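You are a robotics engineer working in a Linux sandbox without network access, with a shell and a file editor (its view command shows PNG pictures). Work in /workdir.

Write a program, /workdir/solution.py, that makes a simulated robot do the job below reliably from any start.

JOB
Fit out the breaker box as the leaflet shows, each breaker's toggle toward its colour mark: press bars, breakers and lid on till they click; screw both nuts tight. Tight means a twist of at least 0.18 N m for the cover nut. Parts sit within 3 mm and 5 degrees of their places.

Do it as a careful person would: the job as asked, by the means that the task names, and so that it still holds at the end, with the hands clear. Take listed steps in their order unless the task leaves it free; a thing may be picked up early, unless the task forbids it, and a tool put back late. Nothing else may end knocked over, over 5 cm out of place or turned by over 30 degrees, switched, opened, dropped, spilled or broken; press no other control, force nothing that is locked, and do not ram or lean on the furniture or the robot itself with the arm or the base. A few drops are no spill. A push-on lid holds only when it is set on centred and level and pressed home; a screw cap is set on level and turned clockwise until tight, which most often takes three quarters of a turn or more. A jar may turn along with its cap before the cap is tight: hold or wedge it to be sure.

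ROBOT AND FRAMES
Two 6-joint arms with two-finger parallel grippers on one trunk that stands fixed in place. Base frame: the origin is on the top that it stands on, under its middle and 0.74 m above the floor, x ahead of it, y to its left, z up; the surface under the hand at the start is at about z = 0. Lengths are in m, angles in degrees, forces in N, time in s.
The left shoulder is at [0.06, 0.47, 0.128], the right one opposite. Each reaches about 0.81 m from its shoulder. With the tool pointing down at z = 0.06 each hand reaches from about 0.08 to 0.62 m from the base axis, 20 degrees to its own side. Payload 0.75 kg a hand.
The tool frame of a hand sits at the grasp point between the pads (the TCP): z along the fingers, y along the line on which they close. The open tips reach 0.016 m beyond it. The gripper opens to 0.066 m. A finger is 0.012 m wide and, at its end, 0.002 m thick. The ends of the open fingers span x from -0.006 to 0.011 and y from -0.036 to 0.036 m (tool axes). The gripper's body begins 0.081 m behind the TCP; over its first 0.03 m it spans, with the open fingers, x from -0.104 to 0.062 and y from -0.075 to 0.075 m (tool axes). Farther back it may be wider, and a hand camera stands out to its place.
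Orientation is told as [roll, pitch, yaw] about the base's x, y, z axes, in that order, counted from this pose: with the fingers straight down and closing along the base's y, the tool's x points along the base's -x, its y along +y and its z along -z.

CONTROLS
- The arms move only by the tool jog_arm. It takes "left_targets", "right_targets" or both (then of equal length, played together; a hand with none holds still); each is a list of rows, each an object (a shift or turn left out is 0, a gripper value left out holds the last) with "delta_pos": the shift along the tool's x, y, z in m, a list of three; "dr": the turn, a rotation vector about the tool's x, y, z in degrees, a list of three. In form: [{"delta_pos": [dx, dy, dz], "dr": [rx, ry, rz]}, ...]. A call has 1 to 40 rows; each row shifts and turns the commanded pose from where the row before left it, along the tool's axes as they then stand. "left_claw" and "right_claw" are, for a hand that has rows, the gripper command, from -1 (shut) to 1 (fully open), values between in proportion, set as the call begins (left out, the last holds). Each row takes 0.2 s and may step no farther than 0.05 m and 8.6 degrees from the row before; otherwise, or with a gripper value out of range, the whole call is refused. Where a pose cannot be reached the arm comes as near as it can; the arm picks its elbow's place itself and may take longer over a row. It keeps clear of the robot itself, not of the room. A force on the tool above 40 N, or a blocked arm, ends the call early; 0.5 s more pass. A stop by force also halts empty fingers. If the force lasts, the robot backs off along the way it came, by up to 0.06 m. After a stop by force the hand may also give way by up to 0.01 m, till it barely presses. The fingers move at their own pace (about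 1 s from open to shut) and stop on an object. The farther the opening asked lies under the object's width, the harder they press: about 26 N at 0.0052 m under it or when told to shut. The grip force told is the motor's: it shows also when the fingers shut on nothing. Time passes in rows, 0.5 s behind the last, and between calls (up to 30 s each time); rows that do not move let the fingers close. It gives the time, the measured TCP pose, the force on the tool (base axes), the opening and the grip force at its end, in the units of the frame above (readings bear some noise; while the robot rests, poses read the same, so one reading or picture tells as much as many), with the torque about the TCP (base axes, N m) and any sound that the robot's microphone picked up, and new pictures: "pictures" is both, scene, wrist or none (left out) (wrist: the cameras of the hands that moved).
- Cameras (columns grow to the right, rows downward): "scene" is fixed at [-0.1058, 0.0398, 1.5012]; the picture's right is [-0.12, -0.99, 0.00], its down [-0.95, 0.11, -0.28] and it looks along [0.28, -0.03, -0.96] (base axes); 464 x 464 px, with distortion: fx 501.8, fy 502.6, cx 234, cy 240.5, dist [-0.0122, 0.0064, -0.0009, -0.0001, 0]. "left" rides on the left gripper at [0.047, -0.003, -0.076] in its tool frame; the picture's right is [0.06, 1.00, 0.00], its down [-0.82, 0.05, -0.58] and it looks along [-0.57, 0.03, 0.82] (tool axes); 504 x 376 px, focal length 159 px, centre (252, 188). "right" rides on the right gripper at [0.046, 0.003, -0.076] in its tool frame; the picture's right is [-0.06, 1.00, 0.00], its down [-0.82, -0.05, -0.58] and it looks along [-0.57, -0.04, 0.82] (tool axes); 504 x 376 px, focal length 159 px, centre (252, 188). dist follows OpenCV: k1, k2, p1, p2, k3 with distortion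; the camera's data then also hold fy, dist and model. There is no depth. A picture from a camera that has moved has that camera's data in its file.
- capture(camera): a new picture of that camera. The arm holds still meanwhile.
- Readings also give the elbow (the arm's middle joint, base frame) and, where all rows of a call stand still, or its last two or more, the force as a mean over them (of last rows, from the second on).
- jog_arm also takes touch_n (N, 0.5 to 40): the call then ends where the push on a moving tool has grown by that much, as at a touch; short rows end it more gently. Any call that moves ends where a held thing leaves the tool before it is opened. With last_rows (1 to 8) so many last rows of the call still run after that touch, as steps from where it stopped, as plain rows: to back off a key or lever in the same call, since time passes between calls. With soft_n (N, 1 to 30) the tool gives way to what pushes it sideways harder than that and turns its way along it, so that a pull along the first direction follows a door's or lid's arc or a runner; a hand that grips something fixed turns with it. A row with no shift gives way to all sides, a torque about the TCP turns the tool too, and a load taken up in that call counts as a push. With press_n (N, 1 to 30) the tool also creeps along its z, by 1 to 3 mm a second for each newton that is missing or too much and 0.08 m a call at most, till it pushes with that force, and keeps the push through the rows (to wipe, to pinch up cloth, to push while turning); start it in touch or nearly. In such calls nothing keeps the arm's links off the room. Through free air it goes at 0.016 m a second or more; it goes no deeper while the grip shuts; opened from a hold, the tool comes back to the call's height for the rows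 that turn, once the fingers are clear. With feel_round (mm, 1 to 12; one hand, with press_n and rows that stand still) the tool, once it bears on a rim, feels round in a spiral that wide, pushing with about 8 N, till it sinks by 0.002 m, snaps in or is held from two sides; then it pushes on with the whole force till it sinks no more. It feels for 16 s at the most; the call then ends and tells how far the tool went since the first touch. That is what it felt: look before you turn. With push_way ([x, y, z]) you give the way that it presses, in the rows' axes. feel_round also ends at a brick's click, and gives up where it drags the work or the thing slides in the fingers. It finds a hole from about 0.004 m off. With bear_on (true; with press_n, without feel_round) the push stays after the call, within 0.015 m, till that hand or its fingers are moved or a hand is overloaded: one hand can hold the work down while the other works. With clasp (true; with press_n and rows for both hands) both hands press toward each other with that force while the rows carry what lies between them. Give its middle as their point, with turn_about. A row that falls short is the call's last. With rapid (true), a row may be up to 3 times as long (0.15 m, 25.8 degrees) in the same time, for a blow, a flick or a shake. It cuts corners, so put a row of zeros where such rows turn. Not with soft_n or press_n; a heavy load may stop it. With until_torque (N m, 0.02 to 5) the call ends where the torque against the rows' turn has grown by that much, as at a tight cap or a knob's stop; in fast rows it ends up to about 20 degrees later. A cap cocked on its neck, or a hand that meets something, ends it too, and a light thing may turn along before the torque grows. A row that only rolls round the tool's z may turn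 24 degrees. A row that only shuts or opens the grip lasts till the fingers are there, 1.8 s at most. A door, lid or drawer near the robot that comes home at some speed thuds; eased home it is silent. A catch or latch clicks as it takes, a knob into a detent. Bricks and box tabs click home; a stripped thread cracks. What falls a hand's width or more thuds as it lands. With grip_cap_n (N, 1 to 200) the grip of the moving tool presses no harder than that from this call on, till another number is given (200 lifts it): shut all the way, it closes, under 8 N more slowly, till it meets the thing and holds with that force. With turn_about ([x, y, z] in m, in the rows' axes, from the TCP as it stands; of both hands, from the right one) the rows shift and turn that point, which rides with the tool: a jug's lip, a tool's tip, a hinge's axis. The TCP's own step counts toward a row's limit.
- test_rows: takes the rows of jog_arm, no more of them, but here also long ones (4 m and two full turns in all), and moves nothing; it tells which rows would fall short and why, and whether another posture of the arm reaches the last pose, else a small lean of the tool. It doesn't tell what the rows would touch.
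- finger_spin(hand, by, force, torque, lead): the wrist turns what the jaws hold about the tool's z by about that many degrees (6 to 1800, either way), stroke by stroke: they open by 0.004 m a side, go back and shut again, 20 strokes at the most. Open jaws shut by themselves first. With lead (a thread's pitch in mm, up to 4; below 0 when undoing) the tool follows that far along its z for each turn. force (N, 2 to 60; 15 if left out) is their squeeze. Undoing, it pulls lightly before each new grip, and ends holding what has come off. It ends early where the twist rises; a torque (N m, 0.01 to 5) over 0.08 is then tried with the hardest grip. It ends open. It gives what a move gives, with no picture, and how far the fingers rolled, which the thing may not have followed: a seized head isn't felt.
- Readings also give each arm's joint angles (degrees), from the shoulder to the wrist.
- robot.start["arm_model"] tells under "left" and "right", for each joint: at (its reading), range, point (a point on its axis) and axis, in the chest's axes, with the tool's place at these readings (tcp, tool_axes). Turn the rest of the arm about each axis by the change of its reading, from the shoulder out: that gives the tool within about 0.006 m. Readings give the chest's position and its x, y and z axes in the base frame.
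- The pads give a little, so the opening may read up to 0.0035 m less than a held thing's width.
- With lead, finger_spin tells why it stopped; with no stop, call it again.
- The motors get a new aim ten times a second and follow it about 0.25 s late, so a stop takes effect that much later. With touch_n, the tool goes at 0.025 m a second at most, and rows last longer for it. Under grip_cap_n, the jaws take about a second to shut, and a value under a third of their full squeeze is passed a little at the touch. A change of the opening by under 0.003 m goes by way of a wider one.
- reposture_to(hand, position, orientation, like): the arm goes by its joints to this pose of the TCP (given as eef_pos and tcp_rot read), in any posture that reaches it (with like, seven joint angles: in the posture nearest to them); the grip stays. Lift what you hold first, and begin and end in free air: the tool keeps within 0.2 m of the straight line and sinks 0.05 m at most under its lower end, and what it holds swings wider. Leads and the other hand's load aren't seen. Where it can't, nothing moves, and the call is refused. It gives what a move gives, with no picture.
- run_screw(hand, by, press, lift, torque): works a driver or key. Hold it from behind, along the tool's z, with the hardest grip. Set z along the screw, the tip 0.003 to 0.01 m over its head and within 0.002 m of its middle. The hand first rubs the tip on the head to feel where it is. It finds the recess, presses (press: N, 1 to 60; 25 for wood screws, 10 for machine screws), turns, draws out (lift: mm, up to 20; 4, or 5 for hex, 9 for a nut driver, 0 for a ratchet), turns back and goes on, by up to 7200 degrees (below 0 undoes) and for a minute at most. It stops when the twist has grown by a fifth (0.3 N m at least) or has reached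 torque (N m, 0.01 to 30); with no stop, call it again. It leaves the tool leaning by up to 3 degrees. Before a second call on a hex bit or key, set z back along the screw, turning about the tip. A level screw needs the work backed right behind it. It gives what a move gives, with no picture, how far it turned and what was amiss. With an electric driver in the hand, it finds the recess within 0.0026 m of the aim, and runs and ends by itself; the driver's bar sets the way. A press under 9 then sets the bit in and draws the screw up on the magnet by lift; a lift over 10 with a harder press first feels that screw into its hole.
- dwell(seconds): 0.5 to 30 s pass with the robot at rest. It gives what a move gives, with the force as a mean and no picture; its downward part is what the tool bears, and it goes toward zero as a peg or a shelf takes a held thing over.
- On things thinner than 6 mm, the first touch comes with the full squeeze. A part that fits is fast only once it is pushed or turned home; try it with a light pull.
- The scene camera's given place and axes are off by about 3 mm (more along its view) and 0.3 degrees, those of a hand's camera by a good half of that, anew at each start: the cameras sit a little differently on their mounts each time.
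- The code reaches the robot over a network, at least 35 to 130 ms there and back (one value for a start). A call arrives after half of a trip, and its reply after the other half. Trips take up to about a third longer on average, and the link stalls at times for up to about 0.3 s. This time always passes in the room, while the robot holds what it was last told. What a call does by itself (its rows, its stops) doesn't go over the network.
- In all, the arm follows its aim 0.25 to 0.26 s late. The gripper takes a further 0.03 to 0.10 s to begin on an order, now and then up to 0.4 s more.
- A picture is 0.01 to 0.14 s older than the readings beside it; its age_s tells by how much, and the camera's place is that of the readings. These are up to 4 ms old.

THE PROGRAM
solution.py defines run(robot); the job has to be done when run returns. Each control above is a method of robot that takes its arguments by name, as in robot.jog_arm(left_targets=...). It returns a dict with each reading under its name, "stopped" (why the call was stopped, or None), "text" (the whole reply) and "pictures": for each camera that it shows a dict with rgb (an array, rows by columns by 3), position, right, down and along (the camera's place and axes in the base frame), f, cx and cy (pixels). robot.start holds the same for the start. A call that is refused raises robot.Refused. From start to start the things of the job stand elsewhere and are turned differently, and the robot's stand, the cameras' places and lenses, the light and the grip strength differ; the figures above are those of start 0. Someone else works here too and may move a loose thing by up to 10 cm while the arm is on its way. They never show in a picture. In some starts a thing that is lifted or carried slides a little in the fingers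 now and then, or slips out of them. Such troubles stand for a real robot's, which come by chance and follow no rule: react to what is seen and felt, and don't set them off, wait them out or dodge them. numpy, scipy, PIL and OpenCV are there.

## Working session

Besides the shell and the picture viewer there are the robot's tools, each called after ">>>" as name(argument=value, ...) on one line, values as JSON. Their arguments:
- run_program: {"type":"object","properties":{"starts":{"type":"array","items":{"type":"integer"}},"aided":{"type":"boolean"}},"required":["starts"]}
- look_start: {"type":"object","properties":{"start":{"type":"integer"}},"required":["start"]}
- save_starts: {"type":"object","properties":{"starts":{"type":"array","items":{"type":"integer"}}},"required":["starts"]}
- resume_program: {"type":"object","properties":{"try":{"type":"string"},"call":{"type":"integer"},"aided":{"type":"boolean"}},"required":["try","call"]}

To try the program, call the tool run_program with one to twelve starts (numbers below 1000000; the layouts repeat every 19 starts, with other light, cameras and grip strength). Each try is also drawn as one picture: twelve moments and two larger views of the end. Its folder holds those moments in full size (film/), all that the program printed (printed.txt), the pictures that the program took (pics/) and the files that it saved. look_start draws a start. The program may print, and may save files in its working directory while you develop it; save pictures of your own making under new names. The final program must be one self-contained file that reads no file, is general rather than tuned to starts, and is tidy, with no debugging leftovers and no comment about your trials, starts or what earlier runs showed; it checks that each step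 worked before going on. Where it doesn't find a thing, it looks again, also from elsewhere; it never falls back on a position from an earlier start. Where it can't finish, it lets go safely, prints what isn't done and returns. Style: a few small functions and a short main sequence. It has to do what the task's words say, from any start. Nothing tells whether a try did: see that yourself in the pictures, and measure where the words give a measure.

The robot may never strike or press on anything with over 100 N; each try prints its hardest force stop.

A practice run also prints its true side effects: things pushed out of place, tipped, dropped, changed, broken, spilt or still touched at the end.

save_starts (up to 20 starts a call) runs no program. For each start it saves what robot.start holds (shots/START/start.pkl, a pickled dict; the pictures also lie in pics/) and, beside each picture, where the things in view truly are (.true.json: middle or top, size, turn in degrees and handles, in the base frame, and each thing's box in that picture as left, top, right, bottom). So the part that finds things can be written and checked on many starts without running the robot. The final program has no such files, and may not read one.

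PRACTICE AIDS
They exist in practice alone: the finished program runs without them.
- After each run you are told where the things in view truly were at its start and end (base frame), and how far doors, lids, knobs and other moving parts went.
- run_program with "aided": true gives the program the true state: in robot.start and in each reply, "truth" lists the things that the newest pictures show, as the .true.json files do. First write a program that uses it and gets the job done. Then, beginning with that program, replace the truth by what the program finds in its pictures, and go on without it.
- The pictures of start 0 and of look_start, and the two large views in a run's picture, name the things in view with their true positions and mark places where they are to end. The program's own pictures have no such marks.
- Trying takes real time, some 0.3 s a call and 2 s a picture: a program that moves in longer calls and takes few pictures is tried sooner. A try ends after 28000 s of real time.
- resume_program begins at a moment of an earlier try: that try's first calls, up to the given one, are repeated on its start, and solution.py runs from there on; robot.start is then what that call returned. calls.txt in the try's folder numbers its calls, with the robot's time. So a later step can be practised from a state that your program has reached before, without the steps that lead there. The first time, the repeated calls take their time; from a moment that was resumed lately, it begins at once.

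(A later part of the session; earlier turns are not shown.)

```bash
cd /workdir && cat exp.py exp2.py exp3.py dv.py dv2.py solution.py mont.py tab.py
```

```text
exec(open('/workdir/dv2.py').read())
I4=np.eye(4)
def make_parts():
    bar=grips((0,0,18.5),12,6)+grips((0,0,18.5),56,5,(0,180),cost=1.5)
    P=[Part('earth terminal bar',bar_shape((30,80,28)),shift(-.068,.05,.004),bar),Part('neutral terminal bar',bar_shape((32,52,105)),shift(-.068,-.05,.004),bar)]
    nose=grips((0,0,55),45,8)
    P.append(Part('main breaker block',breaker_shape(WHITE,(-9.1,9.1)),shift(0,3.5*PITCH*MM,RAIL_SEAT*MM),nose,(0,)))
    for k,c in enumerate(MARKS): P.append(Part({BLUE:'twenty',RED:'ten',YELLOW:'sixteen'}[c]+' amp breaker',breaker_shape(c),shift(0,(2-k)*PITCH*MM,RAIL_SEAT*MM),nose,(0,)))
    P.append(Part('busbar comb',COMB,shift(.04,0,(RAIL_SEAT+43.7-10.1)*MM),grips((0,0,21),6,4)))
    P.append(Part('breaker box cover',COVER,shift(0,0,COVER_SEAT*MM),grips((0,0,68),52.4,7)))
    for s in(1,-1): P.append(Part('cover nut',NUT,shift(0,s*STUD_Y*MM,.0706),grips((0,0,11),25,8,range(0,360,30)),(0,)))
    P.append(Part('window lid',LID,shift(0,0,(COVER_SEAT+72.6-7.2)*MM),grips((0,0,18),12,6)))
    return P
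def tpose(t,shape):
    return shift(*t['centre'])@turn(z=t['yaw']+90)@shift(z=-t['size'][2]/2)
class W: pass
def fmt(s): return '%s %s'%((s[:3]*1e3).round(1),np.degrees(s[3:]).round(1))
def setup(robot):
    w=W();w.robot=robot;w.arms={h:Arm(robot,h) for h in SH};w.parts=make_parts()
    w.arms['left'].travel(shift(.25,.45,.2)@DOWN,.2);r=w.arms['right'].travel(shift(.25,-.45,.2)@DOWN,.2,pictures='scene')
    tr=list(r['truth']);c=[t for t in tr if t['name']=='busbar comb'][0]['centre'];w.box=shift(c[0]-.195,c[1],.009)
    for p in w.parts:
        t=[t for t in tr if t['name']==p.name][0];tr.remove(t);p.pose=tpose(t,p.shape)
    w.fixed=[(BOX,w.box),(BOARD,w.box),(HOLDER,w.box@shift(.195,0,.002)),(Shape(block((0,300),260,(-60,0),LABEL,frame=shift(.263,0,-.009)@turn(y=-60))),w.box)]
    return w
def bodies(w,skip=None): return w.fixed+[(p.shape,p.pose) for p in w.parts if p is not skip]
def see_box(w,a,v,held=None):
    grp=[(BOX,w.box)]+[(p.shape,p.pose) for p in w.parts if p.fitted and 0]
    oth=[b for b in bodies(w,held) if b[0] is not BOX]+([(held.shape,held.pose)] if held else [])
    f,s=locate(a,v,grp,oth[:2]+oth[3:]);print('   box %.2f n%d'%(f.score,f.count),fmt(s));return f
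def calibrate(w,h):
    a=w.arms[h];s=-a.side
    for az,tilt,side in [(0,0,10),(90,20,0),(-80,-25,0),(0,25,20)]:
        T=w.box@shift(z=.01)@turn(z=az*s)@turn(x=side*s)@turn(y=-tilt)@DOWN@shift(-.025,0,-.11)
        a.travel(a.within_reach(T),.16);see_box(w,a,a.look())
def park(w,h): a=w.arms[h];a.travel(shift(.25,.45*a.side,.2)@DOWN,.2)
def plan(w,p,hands=('left','right'),only=None):
    best=[];B=bodies(w,p)
    for h in hands:
        a=w.arms[h]
        for g in p.grips:
            if only and not only(g): continue
            c=grip_cost(a,g,p.pose,B)
            if c<np.inf:
                for t in p.turns:
                    goal=w.box@p.seat@turn(z=t);best.append((c+g.cost+grip_cost(a,g,goal,B,2*MM),h,g,goal))
    best.sort(key=lambda b:b[0]);c,h,g,goal=best[0];print(p.name,'plan',h,'cost %.1f'%c,'lean',g.lean,'width',g.width,'yaw %.0f'%heading(goal@g.tool@inv(DOWN)));return w.arms[h],g,goal
def say(a,tag):
    r=a.reply;extra={k:v for k,v in r.items() if not k.startswith(('left','right','chest','text','pictures','truth','clock')) and v}
    print('  ',tag,'t%.1f'%r['clock'],'F',r[a.name+'_ft_force'],'gap',a.gap,r[a.name+'_gripper_force'],extra)
def look_part(w,a,p,prior,held=False):
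    v=a.look();f=Fit(v,[(p.shape,I4)],p.pose,prior,[b for b in bodies(w,p)]);print('   fit %.2f n%d'%(f.score,f.count),fmt(step_between(p.pose,f.pose)));p.pose=f.pose;return v,f
def pick(w,a,p,g):
    a.travel(raised(p.pose@g.tool,.05),.17,claw=1.);look_part(w,a,p,spread(3,(3,3,4)))
    T=p.pose@g.tool;a.move(raised(T,.022),claw=float(2*g.opening/FULL_GAP-1));a.settle(raised(T,.022),.001)
    a.move(T,.008);a.settle(T,.001,2);print('   at',fmt(step_between(T,a.tool())))
    a.grip(0);say(a,'shut');a.hold=inv(a.tool())@p.pose
    a.move(raised(a.tool(),.04),.01);say(a,'lifted');p.pose=a.tool()@a.hold;in_hand(w,a,p)
def in_hand(w,a,p,box=False):
    p.pose=a.tool()@a.hold;v=a.look()
    if box: see_box(w,a,v,p);p.pose=a.tool()@a.hold
    f=Fit(v,[(p.shape,I4)],p.pose,spread(1.5,2),bodies(w,p));print('   held %.2f n%d'%(f.score,f.count),fmt(step_between(p.pose,f.pose)));p.pose=f.pose;a.hold=inv(a.tool())@p.pose
def where(a,goal): return fmt(step_between(goal,a.tool()@a.hold))
def press(a,n,rows=5,**k):
    way=(a.tool()[:3,:3].T@-UP).tolist();return a.jog([a.command()]*rows,press_n=n,push_way=way,**k)
def dump(w,name):
    pickle.dump(dict(arms={h:{k:v for k,v in a.__dict__.items() if k not in('robot','reply')} for h,a in w.arms.items()},parts=[(p.pose,p.fitted) for p in w.parts],box=w.box),open(name+'.pkl','wb'));print('== dump',name,'clock',max(a.reply['clock'] for a in w.arms.values()))
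def load(robot,f):
    d=pickle.load(open('/workdir/runs/'+f,'rb'));w=W();w.robot=robot;w.arms={};w.parts=make_parts();w.box=d['box']
    for h in SH: a=w.arms[h]=Arm.__new__(Arm);a.__dict__.update(d['arms'][h]);a.robot=robot;a.read(robot.start)
    for p,(T,f) in zip(w.parts,d['parts']): p.pose,p.fitted=T,f
    w.fixed=[(BOX,w.box),(BOARD,w.box),(HOLDER,w.box@shift(.195,0,.002)),(Shape(block((0,300),260,(-60,0),LABEL,frame=shift(.263,0,-.009)@turn(y=-60))),w.box)]
    return w
def fit_in(w,p,lift,side=(0,0),force=15,look=.03,hands=('left','right'),only=None):
    a,g,goal=plan(w,p,hands,only)
    if getattr(w,'active',a) is not a: park(w,w.active.name)
    w.active=a;pick(w,a,p,g)
    tool=lambda h,s=(0,0):shift(s[0],s[1],h)@goal@inv(a.hold)
    a.travel(tool(look,side),.19);in_hand(w,a,p,True)
    a.move(tool(lift,side),.008);n=a.reply['clock'];ok=a.settle(tool(lift),.4*MM,8);print('   settled',ok,'%.1f'%(a.reply['clock']-n),where(a,goal))
    a.move(tool(-.002),.002,touch_n=5);say(a,'down');print('   ',where(a,goal))
    press(a,force,10);say(a,'press');print('   ',where(a,goal))
    if 'click' not in a.reply['text']:
        press(a,force+5,5,feel_round=3);say(a,'feel');print('   ',where(a,goal),a.reply['text'][-300:])
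    a.grip(g.width+.005);a.move(raised(a.tool(),.035),.01);a.grip(.066);p.pose=goal;p.fitted=True
    v=a.look();see_box(w,a,v);f=Fit(v,[(p.shape,I4)],goal,spread(2,2),bodies(w,p));print('   seated %.2f'%f.score,fmt(step_between(goal,f.pose)));p.pose=f.pose
    tr=[t for t in a.reply.get('truth',[]) if t['name']==p.name]
    if tr: print('   truth',min(tr,key=lambda t:np.linalg.norm(t['centre']-goal[:3,3])))
exec(open('/workdir/exp.py').read())
import traceback,builtins
LOG=open('log.txt','w',buffering=1)
def print(*a): builtins.print(*a,file=LOG)
MOVES=[];LOOKS=[]
_jog=Arm.jog
def jog(self,commands,touching=False,**o):
    m=dict(name=self.name,q0=self.q,play0=self.play,strain0=self.strain,cmds=np.array([joints_for(self.shoulder,c) for c in commands]),touching=touching,t0=self.reply['clock'])
    r=_jog(self,commands,touching,**o);m.update(q1=self.q,t1=r['clock'],stopped=r['stopped'],F=r[self.name+'_ft_force']);MOVES.append(m)
    if r.get('heard'): print('      ** heard',r['heard'],'t%.1f'%r['clock']);self.sounds=getattr(self,'sounds',[])+[r['heard']]
    if r['stopped']: print('      ** stopped',r['stopped'])
    return r
Arm.jog=jog
def save(): pickle.dump(MOVES,open('moves.pkl','wb'))
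def heard(a): return a.reply.get('heard') or ''
def off(a,goal): return step_between(goal,a.tool()@a.hold)
def Fz(a): return np.round(a.reply[a.name+'_ft_force'],0)
def shot(w,a,p,tag):
    r=w.robot.capture(camera=a.name);v=a.aim(View(r['pictures'][a.name]))
    if r.get('heard'): print('      ** heard in capture',r['heard'])
    d=dict(v.__dict__);d['rgb']=d['rgb'].astype(np.uint8);d['hidden']=d['hidden'].astype(np.uint8)
    pickle.dump(dict(view=d,tool=a.tool(),gap=a.gap,hand=a.name,hold=getattr(a,'hold',None),k=w.parts.index(p),poses=[q.pose for q in w.parts],box=w.box,truth=r.get('truth')),open(f'v_{w.parts.index(p)}_{tag}.pkl','wb'));return v
def held_prior(a,p,s=1.):
    R=a.tool()[:3,:3];B=np.kron(np.eye(2),R);return B@spread((s,.6,s),(.6,1.5*s,.6))@B.T
def in_hand(w,a,p,tag,box=False,s=1.,use=True):
    p.pose=a.tool()@a.hold;v=shot(w,a,p,tag)
    if box: see_box(w,a,v,p);p.pose=a.tool()@a.hold
    f=Fit(v,[(p.shape,I4)],p.pose,held_prior(a,p,s),bodies(w,p),passes=((4,1.),(2,1.)));print('   held %.2f n%d'%(f.score,f.count),fmt(step_between(p.pose,f.pose)))
    if use: p.pose=f.pose;a.hold=inv(a.tool())@p.pose
def pick(w,a,p,g):
    a.travel(raised(p.pose@g.tool,.05),.17,claw=1.)
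    v=shot(w,a,p,'before');f=Fit(v,[(p.shape,I4)],p.pose,spread(3,(3,3,4)),bodies(w,p));print('   fit %.2f n%d'%(f.score,f.count),fmt(step_between(p.pose,f.pose)));p.pose=f.pose
    T=p.pose@g.tool;a.move(raised(T,.024),claw=float(2*g.opening/FULL_GAP-1));a.settle(raised(T,.022),.0012,3)
    a.move(raised(T,.005),.008);a.move(T,.003);print('   at',fmt(step_between(T,a.tool())))
    a.grip(0);say(a,'shut');a.hold=inv(a.tool())@p.pose
    a.move(raised(a.tool(),.03 if p.name!='busbar comb' else .02),.01 if p.name!='busbar comb' else .004);a.move(raised(a.tool(),.04),.02);say(a,'lifted');in_hand(w,a,p,'lifted',s=1.5)
def relax(a): a.jog(line(a.command(),chain(a.shoulder,a.q+a.play*.5)[-1],.02,4)*1)
def insert(w,a,p,goal,rim,forces):
    tool=lambda h,s=(0,0):shift(s[0],s[1],h)@goal@inv(a.hold);a.sounds=[]
    for k,s in enumerate(MM*.9*np.array([(0,0),(0,0),(1,0),(-1,0),(0,1),(0,-1),(1,1),(-1,-1),(1,-1),(-1,1)])):
        a.move(tool(rim+.002,s),.004);ok=a.settle(tool(rim+.002,s),.5*MM,4);b=off(a,goal)
        way=line(tool(rim+.002,s),tool(rim-.0035,s),.0015,5)
        a.follow(way,1,touching=True);e=off(a,goal)
        print('    peck',k,int(ok),fmt(b),'->',fmt(e),Fz(a))
        if e[2]>rim-.002 and not a.sounds:
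            a.follow([tool(rim-.0035,e[:2])]*2,1,pushes=5,touching=True);e=off(a,goal);print('      more',fmt(e),Fz(a))
        if e[2]<rim-.002: break
        shot(w,a,p,f'rim{k}');relax(a);a.move(tool(rim+.007,s),.004)
        if k<2: in_hand(w,a,p,f'again{k}',True,.5)
    else: return False
    if not a.sounds: a.follow(line(a.tool(),tool(-.001,e[:2]),.002,5),1,touching=True);print('    down',fmt(off(a,goal)),Fz(a))
    for f in forces:
        if a.sounds: break
        a.follow([tool(0,off(a,goal)[:2])]*3,2,pushes=np.array([.6,.8,1])*f,touching=True);print('    push',f,fmt(off(a,goal)),Fz(a))
    return True
def spin_nut(w,a,p,goal):
    for k in range(4):
        r=w.robot.finger_spin(hand=a.name,by=540,force=15,torque=.25,lead=1.0);a.read(r);print('    spin',where(a,goal),r['text'].replace('\n',' | ')[:1500] if k<1 else '',{k:v for k,v in r.items() if not k.startswith(('left','right','chest','text','pictures','truth')) and v},[t for t in w.robot.capture(camera=a.name)['truth'] if t['name']==p.name])
        if r['stopped']: break
def fit_in(w,p,rim,over=0.,side=(0,0),forces=(10,15,20,25,30),only=None,last=False):
    a,g,goal=plan(w,p,only=only)
    if getattr(w,'active',a) is not a: park(w,w.active.name)
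    w.active=a;pick(w,a,p,g)
    tool=lambda h,s=(0,0):shift(s[0],s[1],h)@goal@inv(a.hold)
    a.travel(tool(max(over,rim)+.014,side),.2);in_hand(w,a,p,'over',True,.5)
    if over:
        a.settle(tool(over+.008,side),.001,3)
        if last: a.move(tool(.034,side),.008);in_hand(w,a,p,'mid',True,.5);a.settle(tool(.028,(0,.0003)),.5*MM,5);a.move(tool(rim+.006),.004)
        else: a.move(tool(rim+.006,side),.008)
    else: a.move(tool(rim+.006),.004)
    in_hand(w,a,p,'hover',True,.3,use=False)
    ok=insert(w,a,p,goal,rim,forces);shot(w,a,p,'in');relax(a)
    if p.name=='cover nut':
        if g.lean:
            a.grip(g.width+.008);a.move(raised(a.tool(),.035),.01);T=shift(*(a.tool()@a.hold)[:2,3]*0,0)@goal@shift(z=off(a,goal)[2]-.035)
            park(w,a.name);a=w.active=w.arms['left' if goal[1,3]>w.box[1,3] else 'right'];g=Grip((0,0,11),heading(inv(goal))+(-45)*a.side,0,25,8);T=T@g.tool
            a.travel(raised(T,.025),.2,claw=float(2*g.opening/FULL_GAP-1));a.settle(raised(T,.02),.0006);a.move(T,.004);a.hold=inv(g.tool)
        spin_nut(w,a,p,goal)
    a.grip(g.width+.005);a.move(raised(a.tool(),.035),.01);a.grip(.066);p.pose=goal;p.fitted=True
    v=shot(w,a,p,'left');see_box(w,a,v);f=Fit(v,[(p.shape,I4)],goal,spread(2,2),bodies(w,p));print('   seated %.2f'%f.score,fmt(step_between(goal,f.pose)))
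    tr=[t for t in w.robot.capture(camera='scene').get('truth',[]) if t['name']==p.name]
    if tr: t=min(tr,key=lambda t:np.linalg.norm(t['centre']-goal[:3,3]));print('   truth',np.round((t['centre']-goal[:3,3])*1e3)[:2],t['foot_top_z'],t['yaw'],t['tilt'],'OK' if ok else 'FAILED')
def do(w,k):
    p=w.parts[k]
    if k<2: fit_in(w,p,.005)
    elif k==2: fit_in(w,p,.0046,.022,(0,-.003))
    elif k<10: fit_in(w,p,.0046,.066,(0,-.003),last=k==9)
    elif k==10: fit_in(w,p,.0101,.02,forces=(10,15,20))
    elif k==11: fit_in(w,p,.0184,.073,forces=(8,))
    elif k<14: fit_in(w,p,.0154,forces=(5,))
    else: fit_in(w,p,.0072)
    dump(w,f'p{k}');save()
exec(open('/workdir/exp2.py').read())
TIP=np.array([.0057,0,.016])
def tru(w,p,goal):
    tr=[t for t in w.robot.capture(camera='scene').get('truth',[]) if t['name']==p.name]
    if tr: t=min(tr,key=lambda t:np.linalg.norm(t['centre']-goal[:3,3]));return np.round((t['centre']-goal[:3,3])*1e3),t['foot_top_z'],t['yaw'],t['tilt']
def measure(w,a,p,goal,tag):
    v=shot(w,a,p,tag);see_box(w,a,v);f=Fit(v,[(p.shape,I4)],goal,spread(2,.3),bodies(w,p));print('   measured',tag,'%.2f'%f.score,fmt(step_between(goal,f.pose)),tru(w,p,goal))
def loose(w,p,rim,over=0.,side=(0,0)):
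    a,g,goal=plan(w,p)
    if getattr(w,'active',a) is not a: park(w,w.active.name)
    w.active=a;pick(w,a,p,g)
    tool=lambda h,s=(0,0):shift(s[0],s[1],h)@goal@inv(a.hold)
    a.travel(tool(max(over,rim)+.014,side),.2);in_hand(w,a,p,'over',True,.3)
    a.move(tool(rim+.006,side),.006)
    for k in range(4):
        a.move(tool(rim+.002),.004);a.settle(tool(rim+.002),.5*MM,4);a.follow(line(tool(rim+.002),tool(.0018),.0015,5),1,touching=True);print('    peck',fmt(off(a,goal)),Fz(a))
        if off(a,goal)[2]<rim-.0015: break
    a.grip(g.width+.005);a.move(raised(a.tool(),.035),.01);a.grip(.066);p.pose=goal;p.fitted=True;measure(w,a,p,goal,'loose');return a,g,goal
def steps(a,ref,d,n,stop):
    T=a.tool();a.sounds=[]
    for k in range(1,n+1):
        a.follow([shift(*np.array(d)*MM*k)@T],2,touching=True);print('      ',k,fmt(step_between(ref,a.tool())),np.round(a.reply[a.name+'_mean force'],1))
        if any(stop in s for s in a.sounds): break
def poke(w,a,p,goal,point,n=14):
    T=goal@shift(*MM*np.array(point));T=shift(*T[:3,3])@turn(z=-90*a.side)@DOWN@shift(*-TIP)
    a.travel(raised(T,.02),T[2,3]+.03,claw=-1.);a.settle(raised(T,.012),.0008,3);a.move(raised(T,.003),.003);print('    poke');steps(a,T,(0,0,-1),n,'snap');relax(a);a.move(raised(T,.035),.006);a.grip(.066);measure(w,a,p,goal,'poked')
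    return T
def pull(w,a,p,g,goal):
    T=goal@g.tool;a.travel(raised(T,.02),T[2,3]+.03,claw=float(2*(g.width+.008)/FULL_GAP-1));a.settle(raised(T,.02),.0006,4);a.move(T,.004);a.sounds=[];a.grip(0);print('    pull');steps(a,a.tool(),(0,0,1.5),14,'pop');relax(a)
    a.grip(g.width+.006);a.move(raised(a.tool(),.035),.01);a.grip(.066);measure(w,a,p,goal,'pulled')
def shove(w,a,p,goal):
    T=goal@shift(.008,-.00875-.0053-.003 if len(p.shape.solids)<14 else -.0179-.0053-.003,.058);T=shift(*T[:3,3])@turn(z=90)@DOWN@shift(*-TIP)
    a.travel(raised(T,.02),T[2,3]+.03,claw=-1.);a.settle(raised(T,.02),.0008,3);a.move(T,.004);print('    shove');steps(a,T,(0,1,0),14,'pop');print('    back');a.move(T,.001);a.move(raised(T,.04),.006);a.grip(.066);measure(w,a,p,goal,'shoved')
def nut(w,k,mode):
    p=w.parts[k];a,g,goal=plan(w,p)
    if w.active is not a: park(w,w.active.name)
    w.active=a;pick(w,a,p,g);goal=raised(goal,.0065)
    tool=lambda h,s=(0,0):shift(s[0],s[1],h)@goal@inv(a.hold)
    a.travel(tool(.025),.2);v=shot(w,a,p,'over');a.move(tool(.013),.004)
    for s in MM*np.array([(0,0),(0,0),(1.5,0),(-1.5,0),(0,1.5),(0,-1.5)]):
        a.move(tool(.012,s),.004);a.settle(tool(.011,s),.5*MM,4);a.follow(line(tool(.011,s),tool(.002,s),.0015,5),1,touching=True);print('    peck',fmt(off(a,goal)),Fz(a))
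        if off(a,goal)[2]<.006: break
    a.grip(g.width+.008);a.move(raised(a.tool(),.03),.01);p.pose=goal;h='left' if k==12 else 'right'
    if h!=a.name: park(w,a.name);a=w.active=w.arms[h]
    T=shift(*goal[:3,3])@shift(z=.0135);T=T@turn(z=np.degrees(a.joints(T@DOWN)[0]))@DOWN
    a.travel(raised(T,.035),.2,claw=1.);v=shot(w,a,p,'on');f=Fit(v,[(p.shape,I4)],goal,spread((2,2,1),.5),bodies(w,p));print('   nut %.2f'%f.score,fmt(step_between(goal,f.pose)),tru(w,p,goal))
    if f.score>.3: T=shift(*step_between(goal,f.pose)[:2])@T
    a.move(raised(T,.022),claw=.1);a.settle(raised(T,.02),.0005);a.move(T,.004);a.settle(T,.0006,3);print('   at',fmt(step_between(T,a.tool())),np.degrees(a.q))
    for j in range(5):
        r=w.robot.finger_spin(hand=a.name,by=1800,force=mode,torque=.25,lead=1.0);a.read(r)
        print('    spin',fmt(step_between(T,a.tool())),np.degrees(a.q[5]),r[a.name+'_torque'],a.gap,{k:v for k,v in r.items() if not k.startswith(('left','right','chest','text','pictures','truth','head')) and v},tru(w,p,goal))
        if r['stopped'] and 'room' not in r['stopped']: break
        if r['stopped']: a.grip(.036);a.move(raised(T,-.003),.004)
    if k==12:
        a.grip(.036);a.move(raised(T,-.005),.004);a.grip(0);print('    twist test')
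        for j in range(16):
            r=w.robot.jog_arm(**{a.name+'_targets':[dict(dr=[0,0,3.]),{},{}]});a.read(r);print('      ',j,np.degrees(a.q[5]).round(1),r[a.name+'_torque'],r.get('heard') or '',tru(w,p,goal)[2] if j%3==0 else '')
    a.grip(.036);a.move(raised(a.tool(),.04),.01)
import pickle,json,time,glob
for f in ['a_geom','b_solid','c_vision','d_shapes']: exec(open(f'/workdir/src/{f}.py').read())
exec(open('/workdir/models_dev.py').read())
from PIL import Image
np.set_printoptions(suppress=True,linewidth=200,precision=2)
SH={'left':np.array([.06,.47,.128]),'right':np.array([.06,-.47,.128])}
def reading(r,h): return shift(*r[h+'_eef_pos'])@turn(*r[h+'_tcp_rot'])@DOWN
def darkmask(v):
    m=(cv2.blur(v.rgb.max(2),(3,3))<70).astype(np.uint8);m=cv2.morphologyEx(m,cv2.MORPH_OPEN,np.ones((5,5)))
    n,l=cv2.connectedComponents(m);keep=[k for k in set(l[-1]) if k>0]
    v.hidden=cv2.dilate(np.isin(l,keep).astype(np.float32),np.ones((7,7)));return v
def overlay(v,bodies,others=(),S=3,crop=None,rot=True,dots=True):
    im=cv2.resize(v.rgb,None,fx=S,fy=S,interpolation=cv2.INTER_CUBIC).clip(0,255).astype(np.uint8)
    f=edge_matches(v,list(bodies),list(others),2,1.,2.)
    if f is not None:
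        uv=v.project(f[0])[0]
        for (a,b),c in zip((uv+.5)*S,f[2][:,f[2].shape[1]//2]):
            if dots: im[int(b)-1:int(b)+1,int(a)-1:int(a)+1]=(0,255,0) if c>.4 else (255,0,255)
        if crop=='auto': crop=(*np.maximum(uv.min(0)-12,0).astype(int),*(uv.max(0)+12).astype(int))
    if crop and crop!='auto': im=im[crop[1]*S:crop[3]*S,crop[0]*S:crop[2]*S]
    return im[::-1,::-1] if rot else im
def render(v,bodies):
    uv=np.stack(np.meshgrid(np.arange(v.size[0]),np.arange(v.size[1])),-1).astype(float)
    return cast(v,bodies,uv)[0].clip(0,255).astype(np.uint8)
def sheet(ims,out='v/a.png',W=1800):
    x=y=h=0;pos=[]
    for m in ims:
        if x+m.shape[1]>W and x:x=0;y+=h+4;h=0
        pos.append((x,y));x+=m.shape[1]+4;h=max(h,m.shape[0])
    S=Image.new('RGB',(max(p[0]+m.shape[1] for p,m in zip(pos,ims)),y+h))
    for p,m in zip(pos,ims):S.paste(Image.fromarray(np.ascontiguousarray(m)),p)
    S.save(out)
def relocate(v,T_fit,T_true): v.pose=T_true@inv(T_fit)@v.pose
def calib(mk,P,items,free,iters=4,reach=(4,3,2,2,2,2),sd=3.,pose_prior=spread(20,10),verbose=True):
    """items: list of [view, pose, others]; mk(P)->Shape"""
    P=dict(P)
    for it in range(iters):
        S=mk(P);E=S.edges;dE=[(mk({**P,k:P[k]+.01}).edges-E)/.01 for k in free];n=len(free)
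        H=np.eye(n)/sd**2;g=np.zeros(n);parts=[];sc=[]
        for item in items:
            v,T,oth=item[:3];f=edge_matches(v,[(S,T)],list(oth),reach[it],1.,2.)
            if f is None: parts.append(None);continue
            pts,nr,cur=f;loc=place(inv(T),pts);d=E[:,1]-E[:,0]
            t=np.clip(((loc[:,None]-E[None,:,0])*d).sum(2)/(d*d).sum(1),0,1)
            k=np.linalg.norm(E[None,:,0]+t[...,None]*d-loc[:,None],axis=2).argmin(1);t=t[np.arange(len(k)),k][:,None]
            J=pixel_rates(v,pts,nr,T[:3,3]);A=np.array([(((D[k,0]*(1-t)+D[k,1]*t)@T[:3,:3].T)*J[:,:3]).sum(1) for D in dE]).T
            pk,h=peaks_near(cur,np.zeros(len(k)),reach[it]*1.2);w=h**2*np.exp(-.5*(pk/reach[it]/1.2)**2)/10
            pp=item[3] if len(item)>3 else pose_prior
            Hp=np.linalg.inv((J.T*w)@J+np.linalg.inv(pp));C=(J.T*w)@A;b=J.T@(w*pk)
            H+=(A.T*w)@A-C.T@Hp@C;g+=A.T@(w*pk)-C.T@Hp@b;parts.append((Hp,C,b));sc.append(cur[:,cur.shape[1]//2].mean())
        x=np.linalg.solve(H,g)
        for k,dx in zip(free,x):P[k]+=dx
        for item,p in zip(items,parts):
            if p:item[1]=nudged(item[1],p[0]@(p[2]-p[1]@x))
    if verbose:print('score',np.array(sc));print(', '.join('%s=%.2f(%.2f)'%(k,P[k],s) for k,s in zip(free,np.sqrt(np.diag(np.linalg.inv(H))))))
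    return P
def asview(d):
    v=View.__new__(View);v.__dict__.update(d);return v
exec(open('/workdir/dv.py').read().replace("'d_shapes']","'d_shapes','e_arm','f_plan']").replace("exec(open('/workdir/models_dev.py').read())","exec(open('/workdir/models_dev.py').read())"))
def locate(arm,view,bodies,others=()):
    G=shift(*arm.tool()[:3,3]);rates=arm.sight_rates(G);prior=rates@arm.doubt@rates.T
    wide=np.sqrt(np.trace(prior[3:,3:]))>np.radians(1.2)
    f=Fit(view,[(s,inv(G)@T) for s,T in bodies],G,prior,others,passes=((28,3.),(12,2.),(5,1.),(2,1.)) if wide else ((5,1.),(2,1.)))
    s=step_between(G,f.pose)
    if f.score>.3: arm.learn(rates,s,f.cov);arm.aim(view)
    return f,s
exec(open('/workdir/exp3.py').read())
import os
def run(robot):
    w=setup(robot);n=int(os.getcwd().split('start')[-1])
    try:
      if n in(1,4):
        calibrate(w,'right');park(w,'right');calibrate(w,'left');w.active=w.arms['left'];w.parts[11].seat=shift(0,0,.0135)
        do(w,11);nut(w,12,15 if n==1 else 8);nut(w,13,25 if n==1 else 15)
      else:
        calibrate(w,'right');w.active=w.arms['right'];plan.__defaults__=(('right',),None)
        k={0:0,5:1,2:3,3:2}[n];p=w.parts[k]
        a,g,goal=loose(w,p,.005,.022*(k>1));pt=(0,0,23.4) if k<2 else (5,0,65.5)
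        poke(w,a,p,goal,pt);poke(w,a,p,goal,pt,10);pull(w,a,p,g,goal);poke(w,a,p,goal,pt)
        if k>1: shove(w,a,p,goal);poke(w,a,p,goal,pt)
    except Exception: print(traceback.format_exc())
    save()
import sys
from PIL import Image, ImageDraw
def mont(files,out,cols=2,scale=2,rot=True,crop=None):
    ims=[]
    for f in files:
        m=Image.open(f).convert('RGB')
        if rot and 'scene' not in f and m.size==(504,376): m=m.rotate(180)
        if crop: m=m.crop(crop)
        m=m.resize((int(m.width*scale),int(m.height*scale)),Image.LANCZOS)
        ImageDraw.Draw(m).text((3,3),f.split('/')[-1],fill=(255,255,0))
        ims.append(m)
    w=max(m.width for m in ims);h=max(m.height for m in ims)
    W=Image.new('RGB',(w*cols,h*((len(ims)+cols-1)//cols)))
    for i,m in enumerate(ims): W.paste(m,((i%cols)*w,(i//cols)*h))
    W.save(out)
if __name__=='__main__':
    import argparse
    a=argparse.ArgumentParser();a.add_argument('f',nargs='+');a.add_argument('-o',default='v/a.png');a.add_argument('-c',type=int,default=2);a.add_argument('-s',type=float,default=2);a.add_argument('--crop',default=None)
    a=a.parse_args();mont(a.f,a.o,a.c,a.s,crop=eval(a.crop) if a.crop else None)
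import json,pickle,collections
T=collections.defaultdict(list)
for i in range(19):
    seen={}
    for c in ['scene','left','right']:
        for t in json.load(open(f'shots/{i}/pics/000_{c}.true.json'))['things']:
            seen[(t['name'],tuple(t['centre']))]=t
    for k,t in sorted(seen.items()): T[t['name']].append((i,t['centre'],t['yaw'],t['tilt'],t['foot_top_z'],t['size'],[x for x in t if x not in('name','centre','size','yaw','tilt','foot_top_z','box')]))
    s=pickle.load(open(f'shots/{i}/start.pkl','rb'))
    p=s['pictures']
    print(i,s['left_eef_pos'],s['left_tcp_rot'],s['right_eef_pos'],s['right_tcp_rot'],p['scene']['position'],p['scene']['f'],p['left']['f'],p['right']['f'],p['left']['rgb'].shape,p['scene']['rgb'].shape,'dist' in p['left'], s['arm_model']['left']['point'][0],s['arm_model']['right']['point'][0],s['chest position'])
for n,l in T.items():
    print(n,l[0][5])
    for r in l: print('  ',r[:5],r[6] or '')
```

View /workdir/start0/pics/000_scene.png

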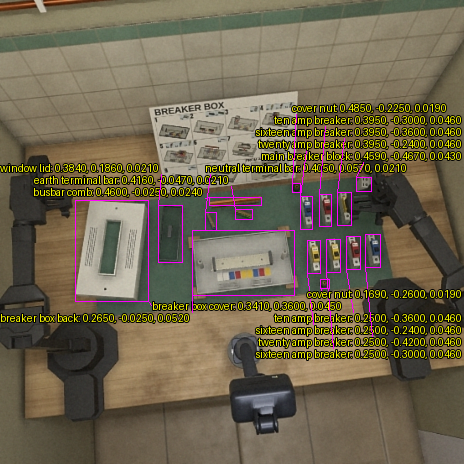

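```bash
cd /workdir && python3 tab.py | cut -c1-210 | awk '/amp breaker/{skip=1} /^(main|cover|earth|neutral|window|breaker box|busbar)/{skip=0} !skip' | head -220
```

```text
0 [0.3965, 0.4694, 0.2431] [0.1, 0.7, 0.0] [0.2984, -0.3581, 0.2482] [-0.3, 0.3, 0.1] [-0.1058  0.0398  1.5012] 501.8 159.0 159.0 (376, 504, 3) (464, 464, 3) False [0.06, 0.47, -0.048] [0.06, -0.47, -0.048] [-0
1 [0.3957, 0.4704, 0.2043] [-0.1, 0.5, 0.0] [0.2722, -0.2264, 0.31] [-0.3, 0.4, 0.1] [ 0.0614 -0.4004  1.1638] 459.5 159.0 159.0 (376, 504, 3) (464, 464, 3) False [0.06, 0.47, -0.048] [0.06, -0.47, -0.048] [-0.
2 [0.341, 0.0975, 0.2208] [0.7, 0.5, 0.0] [0.3659, -0.2028, 0.2223] [-0.3, 0.4, 0.2] [-0.2104  0.033   1.4271] 536.5 159.0 159.0 (376, 504, 3) (464, 464, 3) False [0.06, 0.47, -0.048] [0.06, -0.47, -0.048] [0.0
3 [0.3465, 0.0742, 0.2202] [0.7, 0.5, 0.0] [0.3202, -0.1509, 0.2225] [-0.5, 0.4, 0.1] [0.1115 0.0497 1.1722] 377.0 159.0 159.0 (376, 504, 3) (464, 464, 3) False [0.06, 0.47, -0.048] [0.06, -0.47, -0.048] [-0.00
4 [0.3119, 0.1689, 0.2648] [0.6, 0.4, 0.0] [0.3285, -0.1322, 0.2215] [-0.6, 0.5, 0.1] [ 0.0062 -0.1667  1.1767] 461.4 159.0 159.0 (376, 504, 3) (464, 464, 3) False [0.06, 0.47, -0.048] [0.06, -0.47, -0.048] [0.
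5 [0.3425, 0.0903, 0.2207] [0.6, 0.4, -0.1] [0.2858, -0.2099, 0.3139] [-0.5, 0.3, 0.0] [-0.0902  0.0018  0.655 ] 198.1 159.0 159.0 (376, 504, 3) (464, 464, 3) False [0.06, 0.47, -0.048] [0.06, -0.47, -0.048] [0
6 [0.3243, 0.1441, 0.2556] [0.6, 0.4, 0.0] [0.3965, -0.4705, 0.2515] [0.1, 0.6, 0.1] [0.0343 0.264  1.2439] 359.0 159.0 159.0 (376, 504, 3) (464, 464, 3) False [0.06, 0.47, -0.048] [0.06, -0.47, -0.048] [0.0001
7 [0.3442, 0.085, 0.2209] [0.7, 0.4, -0.1] [0.3521, -0.2255, 0.2227] [-0.3, 0.4, 0.1] [-0.0897  0.0085  0.6561] 220.3 159.0 159.0 (376, 504, 3) (464, 464, 3) False [0.06, 0.47, -0.048] [0.06, -0.47, -0.048] [-0
8 [0.3127, 0.166, 0.247] [0.4, 0.5, -0.1] [0.3264, -0.1371, 0.2212] [-0.6, 0.4, 0.1] [-0.124   0.2095  1.4545] 479.8 159.0 159.0 (376, 504, 3) (464, 464, 3) False [0.06, 0.47, -0.048] [0.06, -0.47, -0.048] [-0.
9 [0.2905, -0.0023, 0.2195] [0.8, 0.4, -0.1] [0.2837, -0.3077, 0.3514] [-0.3, 0.3, 0.1] [-0.2299 -0.1161  1.4159] 615.4 159.0 159.0 (376, 504, 3) (464, 464, 3) False [0.06, 0.47, -0.048] [0.06, -0.47, -0.048] [
10 [0.3418, 0.0941, 0.2559] [0.6, 0.4, -0.2] [0.3458, -0.2352, 0.2612] [-0.4, 0.5, 0.1] [0.0215 0.1137 1.1745] 356.8 159.0 159.0 (376, 504, 3) (464, 464, 3) False [0.06, 0.47, -0.048] [0.06, -0.47, -0.048] [-0.
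11 [0.3432, 0.0875, 0.2211] [0.6, 0.4, -0.1] [0.3307, -0.2562, 0.2846] [-0.4, 0.4, 0.1] [-0.2895 -0.4924  0.8   ] 564.8 159.0 159.0 (376, 504, 3) (464, 464, 3) False [0.06, 0.47, -0.048] [0.06, -0.47, -0.048] [
12 [0.2899, 0.0072, 0.2202] [0.7, 0.4, -0.1] [0.3003, -0.2908, 0.2771] [-0.2, 0.6, 0.0] [-0.0847  0.0164  0.6643] 223.7 159.0 159.0 (376, 504, 3) (464, 464, 3) False [0.06, 0.47, -0.048] [0.06, -0.47, -0.048] [
13 [0.3375, 0.108, 0.2215] [0.6, 0.4, 0.0] [0.3468, -0.2339, 0.2225] [-0.3, 0.5, 0.1] [-0.1356 -0.4006  1.0277] 487.9 159.0 159.0 (376, 504, 3) (464, 464, 3) False [0.06, 0.47, -0.048] [0.06, -0.47, -0.048] [-0
14 [0.3489, 0.0608, 0.2203] [0.7, 0.5, -0.1] [0.2785, -0.2198, 0.3083] [-0.5, 0.2, 0.0] [-0.052  -0.3858  1.5082] 626.7 159.0 159.0 (376, 504, 3) (464, 464, 3) False [0.06, 0.47, -0.048] [0.06, -0.47, -0.048] [
15 [0.3447, 0.0835, 0.2208] [0.6, 0.3, 0.1] [0.298, -0.1909, 0.2825] [-0.4, 0.4, 0.0] [-0.1171  0.283   1.5178] 488.3 159.0 159.0 (376, 504, 3) (464, 464, 3) False [0.06, 0.47, -0.048] [0.06, -0.47, -0.048] [0.
16 [0.3963, 0.4694, 0.2521] [0.1, 0.5, -0.1] [0.4117, -0.3909, 0.2567] [-0.2, 0.5, 0.0] [-0.22   -0.6163  1.2659] 626.7 159.0 159.0 (376, 504, 3) (464, 464, 3) False [0.06, 0.47, -0.048] [0.06, -0.47, -0.048] [
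17 [0.3698, 0.1955, 0.2213] [0.5, 0.6, -0.1] [0.2743, -0.0942, 0.2735] [-0.6, 0.3, 0.0] [0.0769 0.3447 1.1764] 366.8 159.0 159.0 (376, 504, 3) (464, 464, 3) False [0.06, 0.47, -0.048] [0.06, -0.47, -0.048] [0.0
18 [0.336, 0.1128, 0.2219] [0.5, 0.4, 0.0] [0.3614, -0.2107, 0.2222] [-0.5, 0.4, 0.1] [-0.1632  0.5567  0.9   ] 365.0 159.0 159.0 (376, 504, 3) (464, 464, 3) False [0.06, 0.47, -0.048] [0.06, -0.47, -0.048] [0.
breaker box back [0.29, 0.17, 0.086]
   (0, [0.265, -0.025, 0.052], -90.0, 0, [0.009, 0.095]) 
   (1, [0.315, -0.075, 0.052], -90.0, 0, [0.009, 0.095]) 
   (2, [0.315, 0.025, 0.052], -90.0, 0, [0.009, 0.095]) 
   (3, [0.315, 0.025, 0.052], -90.0, 0, [0.009, 0.095]) 
   (4, [0.265, 0.075, 0.052], -90.0, 0, [0.009, 0.095]) 
   (6, [0.265, 0.075, 0.052], -90.0, 0, [0.009, 0.095]) 
   (7, [0.315, 0.025, 0.052], -90.0, 0, [0.009, 0.095]) 
   (8, [0.265, 0.075, 0.052], -90.0, 0, [0.009, 0.095]) 
   (9, [0.265, -0.025, 0.052], -90.0, 0, [0.009, 0.095]) 
   (11, [0.315, 0.025, 0.052], -90.0, 0, [0.009, 0.095]) 
   (12, [0.315, 0.025, 0.052], -90.0, 0, [0.009, 0.095]) 
   (14, [0.315, -0.025, 0.052], -90.0, 0, [0.009, 0.095]) 
   (15, [0.315, 0.075, 0.052], -90.0, 0, [0.009, 0.095]) 
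   (17, [0.315, 0.075, 0.052], -90.0, 0, [0.009, 0.095]) 
   (18, [0.315, 0.025, 0.052], -90.0, 0, [0.009, 0.095]) 
breaker box cover [0.29, 0.17, 0.072]
   (0, [0.341, 0.36, 0.045], -10.0, 0, [0.009, 0.082]) 
   (1, [0.302, 0.326, 0.045], 27.0, 0, [0.009, 0.082]) 
   (2, [0.362, 0.44, 0.045], 177.0, 0, [0.009, 0.082]) 
   (3, [0.369, 0.443, 0.045], -139.0, 0, [0.009, 0.082]) 
   (4, [0.356, 0.519, 0.045], 5.0, 0, [0.009, 0.082]) 
   (5, [0.428, 0.459, 0.044], -4.0, 3, [0.0, 0.088]) 
   (6, [0.349, 0.523, 0.045], 73.0, 0, [0.009, 0.082]) 
   (7, [0.315, 0.447, 0.045], 84.0, 0, [0.009, 0.082]) 
   (8, [0.336, 0.469, 0.049], 167.0, 4, [0.005, 0.094]) 
   (9, [0.341, 0.365, 0.045], -15.0, 0, [0.009, 0.082]) 
   (10, [0.396, 0.45, 0.043], 175.0, 3, [0.0, 0.087]) 
   (11, [0.377, 0.436, 0.045], 35.0, 0, [0.009, 0.082]) 
   (12, [0.359, 0.468, 0.045], 74.0, 0, [0.009, 0.082]) 
   (13, [0.386, 0.491, 0.045], 150.0, 0, [0.009, 0.082]) 
   (14, [0.385, 0.413, 0.045], -140.0, 0, [0.009, 0.082]) 
   (15, [0.399, 0.507, 0.045], -172.0, 0, [0.009, 0.082]) 
   (16, [0.398, 0.321, 0.045], -154.0, 0, [0.009, 0.082]) 
   (17, [0.424, 0.504, 0.045], 94.0, 0, [0.009, 0.082]) 
   (18, [0.45, 0.403, 0.044], -1.0, 3, [0.0, 0.089]) 
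busbar comb [0.162, 0.006, 0.025]
   (0, [0.46, -0.025, 0.024], -90.0, 0, [0.011, 0.036]) 
   (1, [0.51, -0.075, 0.024], -90.0, 0, [0.011, 0.036]) 
   (2, [0.51, 0.025, 0.024], -90.0, 0, [0.011, 0.036]) 
   (3, [0.51, 0.025, 0.024], -90.0, 0, [0.011, 0.036]) 
   (4, [0.46, 0.075, 0.024], -90.0, 0, [0.011, 0.036]) 
   (5, [0.46, 0.075, 0.024], -90.0, 0, [0.011, 0.036]) 
   (6, [0.46, 0.075, 0.024], -90.0, 0, [0.011, 0.036]) 
   (7, [0.51, 0.025, 0.024], -90.0, 0, [0.011, 0.036]) 
   (8, [0.46, 0.075, 0.024], -90.0, 0, [0.011, 0.036]) 
   (9, [0.46, -0.025, 0.024], -90.0, 0, [0.011, 0.036]) 
   (10, [0.46, 0.025, 0.024], -90.0, 0, [0.011, 0.036]) 
   (11, [0.51, 0.025, 0.024], -90.0, 0, [0.011, 0.036]) 
   (12, [0.51, 0.025, 0.024], -90.0, 0, [0.011, 0.036]) 
   (13, [0.46, 0.075, 0.024], -90.0, 0, [0.011, 0.036]) 
   (14, [0.51, -0.025, 0.024], -90.0, 0, [0.011, 0.036]) 
   (15, [0.51, 0.075, 0.024], -90.0, 0, [0.011, 0.036]) 
   (16, [0.51, -0.075, 0.024], -90.0, 0, [0.011, 0.036]) 
   (17, [0.51, 0.075, 0.024], -90.0, 0, [0.011, 0.036]) 
   (18, [0.51, 0.025, 0.024], -90.0, 0, [0.011, 0.036]) 
cover nut [0.026, 0.026, 0.02]
   (0, [0.169, -0.26, 0.019], 153.0, 0, [0.009, 0.029]) 
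   (0, [0.485, -0.225, 0.019], -66.0, 0, [0.009, 0.029]) 
   (1, [0.47, -0.25, 0.019], 132.0, 0, [0.009, 0.029]) 
   (1, [0.494, 0.131, 0.019], 61.0, 0, [0.009, 0.029]) 
   (2, [0.48, -0.149, 0.019], 41.0, 0, [0.009, 0.029]) 
   (2, [0.507, 0.203, 0.019], -90.0, 0, [0.009, 0.029]) 
   (3, [0.521, 0.229, 0.019], 174.0, 0, [0.009, 0.029]) 
   (3, [0.535, -0.351, 0.019], 43.0, 0, [0.009, 0.029]) 
   (4, [0.382, 0.18, 0.019], -152.0, 0, [0.009, 0.029]) 
   (4, [0.468, 0.192, 0.019], -125.0, 0, [0.009, 0.029]) 
   (5, [0.474, -0.157, 0.019], 18.0, 0, [0.009, 0.029]) 
   (5, [0.494, 0.004, 0.019], -24.0, 0, [0.009, 0.029]) 
   (6, [0.396, 0.213, 0.019], 110.0, 0, [0.009, 0.029]) 
   (6, [0.481, -0.225, 0.019], 54.0, 0, [0.009, 0.029]) 
   (7, [0.533, 0.139, 0.019], -14.0, 0, [0.009, 0.029]) 
   (7, [0.593, -0.255, 0.01], -35.0, 0, [0.0, 0.02]) 
   (8, [0.39, 0.207, 0.019], 179.0, 0, [0.009, 0.029]) 
   (8, [0.478, -0.266, 0.019], 79.0, 0, [0.009, 0.029]) 
   (9, [0.207, 0.148, 0.019], -11.0, 0, [0.009, 0.029]) 
   (9, [0.388, -0.086, 0.019], -164.0, 0, [0.009, 0.029]) 
   (10, [0.203, 0.242, 0.019], -22.0, 0, [0.009, 0.029]) 
   (10, [0.42, -0.125, 0.019], 149.0, 0, [0.009, 0.029]) 
   (11, [0.438, -0.357, 0.019], 3.0, 0, [0.009, 0.029]) 
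   (11, [0.455, 0.041, 0.019], 23.0, 0, [0.009, 0.029]) 
   (12, [0.525, -0.09, 0.019], 102.0, 0, [0.009, 0.029]) 
   (12, [0.54, -0.177, 0.019], -54.0, 0, [0.009, 0.029]) 
   (13, [0.243, 0.299, 0.019], 157.0, 0, [0.009, 0.029]) 
   (13, [0.384, -0.317, 0.019], -106.0, 0, [0.009, 0.029]) 
   (14, [0.429, 0.099, 0.019], 175.0, 0, [0.009, 0.029]) 
   (14, [0.544, 0.1, 0.019], 104.0, 0, [0.009, 0.029]) 
   (15, [0.272, -0.1, 0.019], 159.0, 0, [0.009, 0.029]) 
   (15, [0.499, 0.319, 0.019], -176.0, 0, [0.009, 0.029]) 
   (16, [0.443, 0.028, 0.019], -103.0, 0, [0.009, 0.029]) 
   (16, [0.457, 0.076, 0.019], 51.0, 0, [0.009, 0.029]) 
   (17, [0.217, -0.235, 0.019], 124.0, 0, [0.009, 0.029]) 
   (17, [0.246, 0.273, 0.019], -24.0, 0, [0.009, 0.029]) 
   (18, [0.524, 0.201, 0.019], 123.0, 0, [0.009, 0.029]) 
   (18, [0.529, -0.189, 0.019], -170.0, 0, [0.009, 0.029]) 
earth terminal bar [0.056, 0.012, 0.024]
   (0, [0.416, -0.047, 0.021], -117.0, 0, [0.009, 0.033]) 
   (1, [0.453, -0.103, 0.021], -134.0, 0, [0.009, 0.033]) 
   (2, [0.482, -0.043, 0.021], 92.0, 0, [0.009, 0.033]) 
   (3, [0.546, -0.241, 0.021], -22.0, 0, [0.009, 0.033]) 
   (4, [0.523, -0.198, 0.017], -31.0, 12, [0.0, 0.035]) 
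   (5, [0.427, -0.101, 0.021], -174.0, 0, [0.009, 0.033]) 
   (6, [0.396, 0.016, 0.021], -70.0, 0, [0.009, 0.033]) 
   (7, [0.439, -0.038, 0.021], -95.0, 0, [0.009, 0.033]) 
   (8, [0.457, 0.331, 0.021], -129.0, 0, [0.009, 0.033]) 
   (9, [0.417, -0.001, 0.021], -151.0, 0, [0.009, 0.033]) 
   (10, [0.485, -0.153, 0.021], 61.0, 0, [0.009, 0.033]) 
   (11, [0.476, 0.146, 0.021], -145.0, 0, [0.009, 0.033]) 
   (12, [0.529, -0.237, 0.021], -110.0, 0, [0.009, 0.033]) 
   (13, [0.424, 0.15, 0.021], -116.0, 0, [0.009, 0.033]) 
   (14, [0.43, -0.173, 0.021], 78.0, 0, [0.009, 0.033]) 
   (15, [0.452, 0.159, 0.021], 58.0, 0, [0.009, 0.033]) 
   (16, [0.451, -0.148, 0.021], 171.0, 0, [0.009, 0.033]) 
   (17, [0.589, -0.194, 0.006], -124.0, 90, [0.0, 0.012]) 
   (18, [0.532, -0.257, 0.021], 40.0, 0, [0.009, 0.033]) 
main breaker block [0.036, 0.09, 0.074]
   (0, [0.459, -0.467, 0.043], -11.0, 8, [0.0, 0.086]) 
   (1, [0.335, -0.622, 0.037], 48.0, 0, [0.0, 0.074]) 
   (2, [0.504, -0.408, 0.046], -43.0, 0, [0.009, 0.083]) 
   (3, [0.202, -0.282, 0.046], 0.0, 0, [0.009, 0.083]) 
   (4, [0.347, -0.415, 0.042], -15.0, 6, [0.0, 0.084]) 
   (5, [0.264, -0.47, 0.037], -92.0, 0, [0.0, 0.074]) 
   (6, [0.217, -0.459, 0.037], 51.0, 0, [0.0, 0.074]) 
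   (7, [0.277, -0.444, 0.043], -179.0, 8, [0.0, 0.086]) 
   (8, [0.154, -0.174, 0.046], -178.0, 0, [0.009, 0.083]) 
   (9, [0.155, -0.322, 0.046], 27.0, 0, [0.009, 0.083]) 
   (10, [0.449, -0.392, 0.046], 82.0, 0, [0.009, 0.083]) 
   (12, [0.532, -0.344, 0.046], -7.0, 0, [0.009, 0.083]) 
   (13, [0.485, -0.374, 0.043], 151.0, 8, [0.0, 0.086]) 
   (14, [0.499, -0.53, 0.037], 87.0, 0, [0.0, 0.074]) 
   (15, [0.412, -0.446, 0.037], 116.0, 0, [0.0, 0.074]) 
   (16, [0.525, -0.359, 0.046], -4.0, 0, [0.009, 0.083]) 
   (17, [0.283, -0.428, 0.018], -79.0, 90, [0.0, 0.036]) 
   (18, [0.406, -0.439, 0.043], 180.0, 8, [0.0, 0.086]) 
neutral terminal bar [0.056, 0.012, 0.024]
   (0, [0.405, 0.057, 0.021], 18.0, 0, [0.009, 0.033]) 
   (1, [0.482, -0.029, 0.021], -78.0, 0, [0.009, 0.033]) 
   (2, [0.532, 0.156, 0.021], -18.0, 0, [0.009, 0.033]) 
   (3, [0.474, 0.15, 0.021], 83.0, 0, [0.009, 0.033]) 
   (4, [0.439, 0.289, 0.021], -61.0, 0, [0.009, 0.033]) 
   (5, [0.406, -0.051, 0.021], 107.0, 0, [0.009, 0.033]) 
   (6, [0.457, 0.255, 0.021], 152.0, 0, [0.009, 0.033]) 
   (7, [0.481, 0.061, 0.021], -84.0, 0, [0.009, 0.033]) 
   (8, [0.476, 0.256, 0.021], -25.0, 0, [0.009, 0.033]) 
   (9, [0.349, -0.21, 0.021], -178.0, 0, [0.009, 0.033]) 
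   (10, [0.405, 0.07, 0.021], -90.0, 0, [0.009, 0.033]) 
   (11, [0.457, 0.085, 0.021], -172.0, 0, [0.009, 0.033]) 
   (12, [0.455, -0.134, 0.021], 120.0, 0, [0.009, 0.033]) 
   (13, [0.393, -0.064, 0.021], -62.0, 0, [0.009, 0.033]) 
   (14, [0.464, 0.029, 0.021], -124.0, 0, [0.009, 0.033]) 
   (15, [0.543, -0.218, 0.021], -93.0, 0, [0.009, 0.033]) 
   (16, [0.538, -0.223, 0.021], -85.0, 0, [0.009, 0.033]) 
   (17, [0.516, 0.243, 0.021], 30.0, 0, [0.009, 0.033]) 
   (18, [0.464, 0.042, 0.021], -117.0, 0, [0.009, 0.033]) 
window lid [0.178, 0.059, 0.023]
   (0, [0.384, 0.186, 0.021], -9.0, 0, [0.009, 0.032]) 
   (1, [0.375, 0.137, 0.021], 0.0, 0, [0.009, 0.032]) 
   (2, [0.375, 0.237, 0.021], 0.0, 0, [0.009, 0.032]) 
   (3, [0.375, 0.237, 0.021], 0.0, 0, [0.009, 0.032]) 
   (4, [0.287, 0.303, 0.021], -180.0, 0, [0.009, 0.032]) 
   (5, [0.325, 0.287, 0.021], 0.0, 0, [0.009, 0.032]) 
   (6, [0.325, 0.287, 0.021], 0.0, 0, [0.009, 0.032]) 
   (7, [0.472, 0.273, 0.021], -94.0, 0, [0.009, 0.032]) 
   (8, [0.316, 0.307, 0.021], -154.0, 0, [0.009, 0.032]) 
   (9, [0.325, 0.187, 0.021], 0.0, 0, [0.009, 0.032]) 
   (10, [0.325, 0.237, 0.021], 0.0, 0, [0.009, 0.032]) 
   (11, [0.375, 0.237, 0.021], 0.0, 0, [0.009, 0.032]) 
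   (12, [0.281, 0.263, 0.021], -180.0, 0, [0.009, 0.032]) 
   (13, [0.398, 0.278, 0.021], -5.0, 0, [0.009, 0.032]) 
   (14, [0.375, 0.187, 0.021], 0.0, 0, [0.009, 0.032]) 
   (15, [0.375, 0.287, 0.021], 0.0, 0, [0.009, 0.032]) 
   (16, [0.375, 0.137, 0.021], 0.0, 0, [0.009, 0.032]) 
   (17, [0.375, 0.287, 0.021], 0.0, 0, [0.009, 0.032]) 
   (18, [0.375, 0.237, 0.021], 0.0, 0, [0.009, 0.032]) 
breaker box work board [0.9, 0.36, 0.02]
   (5, [0.325, 0.075, 0.01], -90.0, 0, [0.0, 0.02]) 
   (10, [0.325, 0.025, 0.01], -90.0, 0, [0.0, 0.02]) 
   (11, [0.375, 0.025, 0.01], -90.0, 0, [0.0, 0.02]) 
   (13, [0.325, 0.075, 0.01], -90.0, 0, [0.0, 0.02]) 
   (16, [0.375, -0.075, 0.01], -90.0, 0, [0.0, 0.02]) 
```

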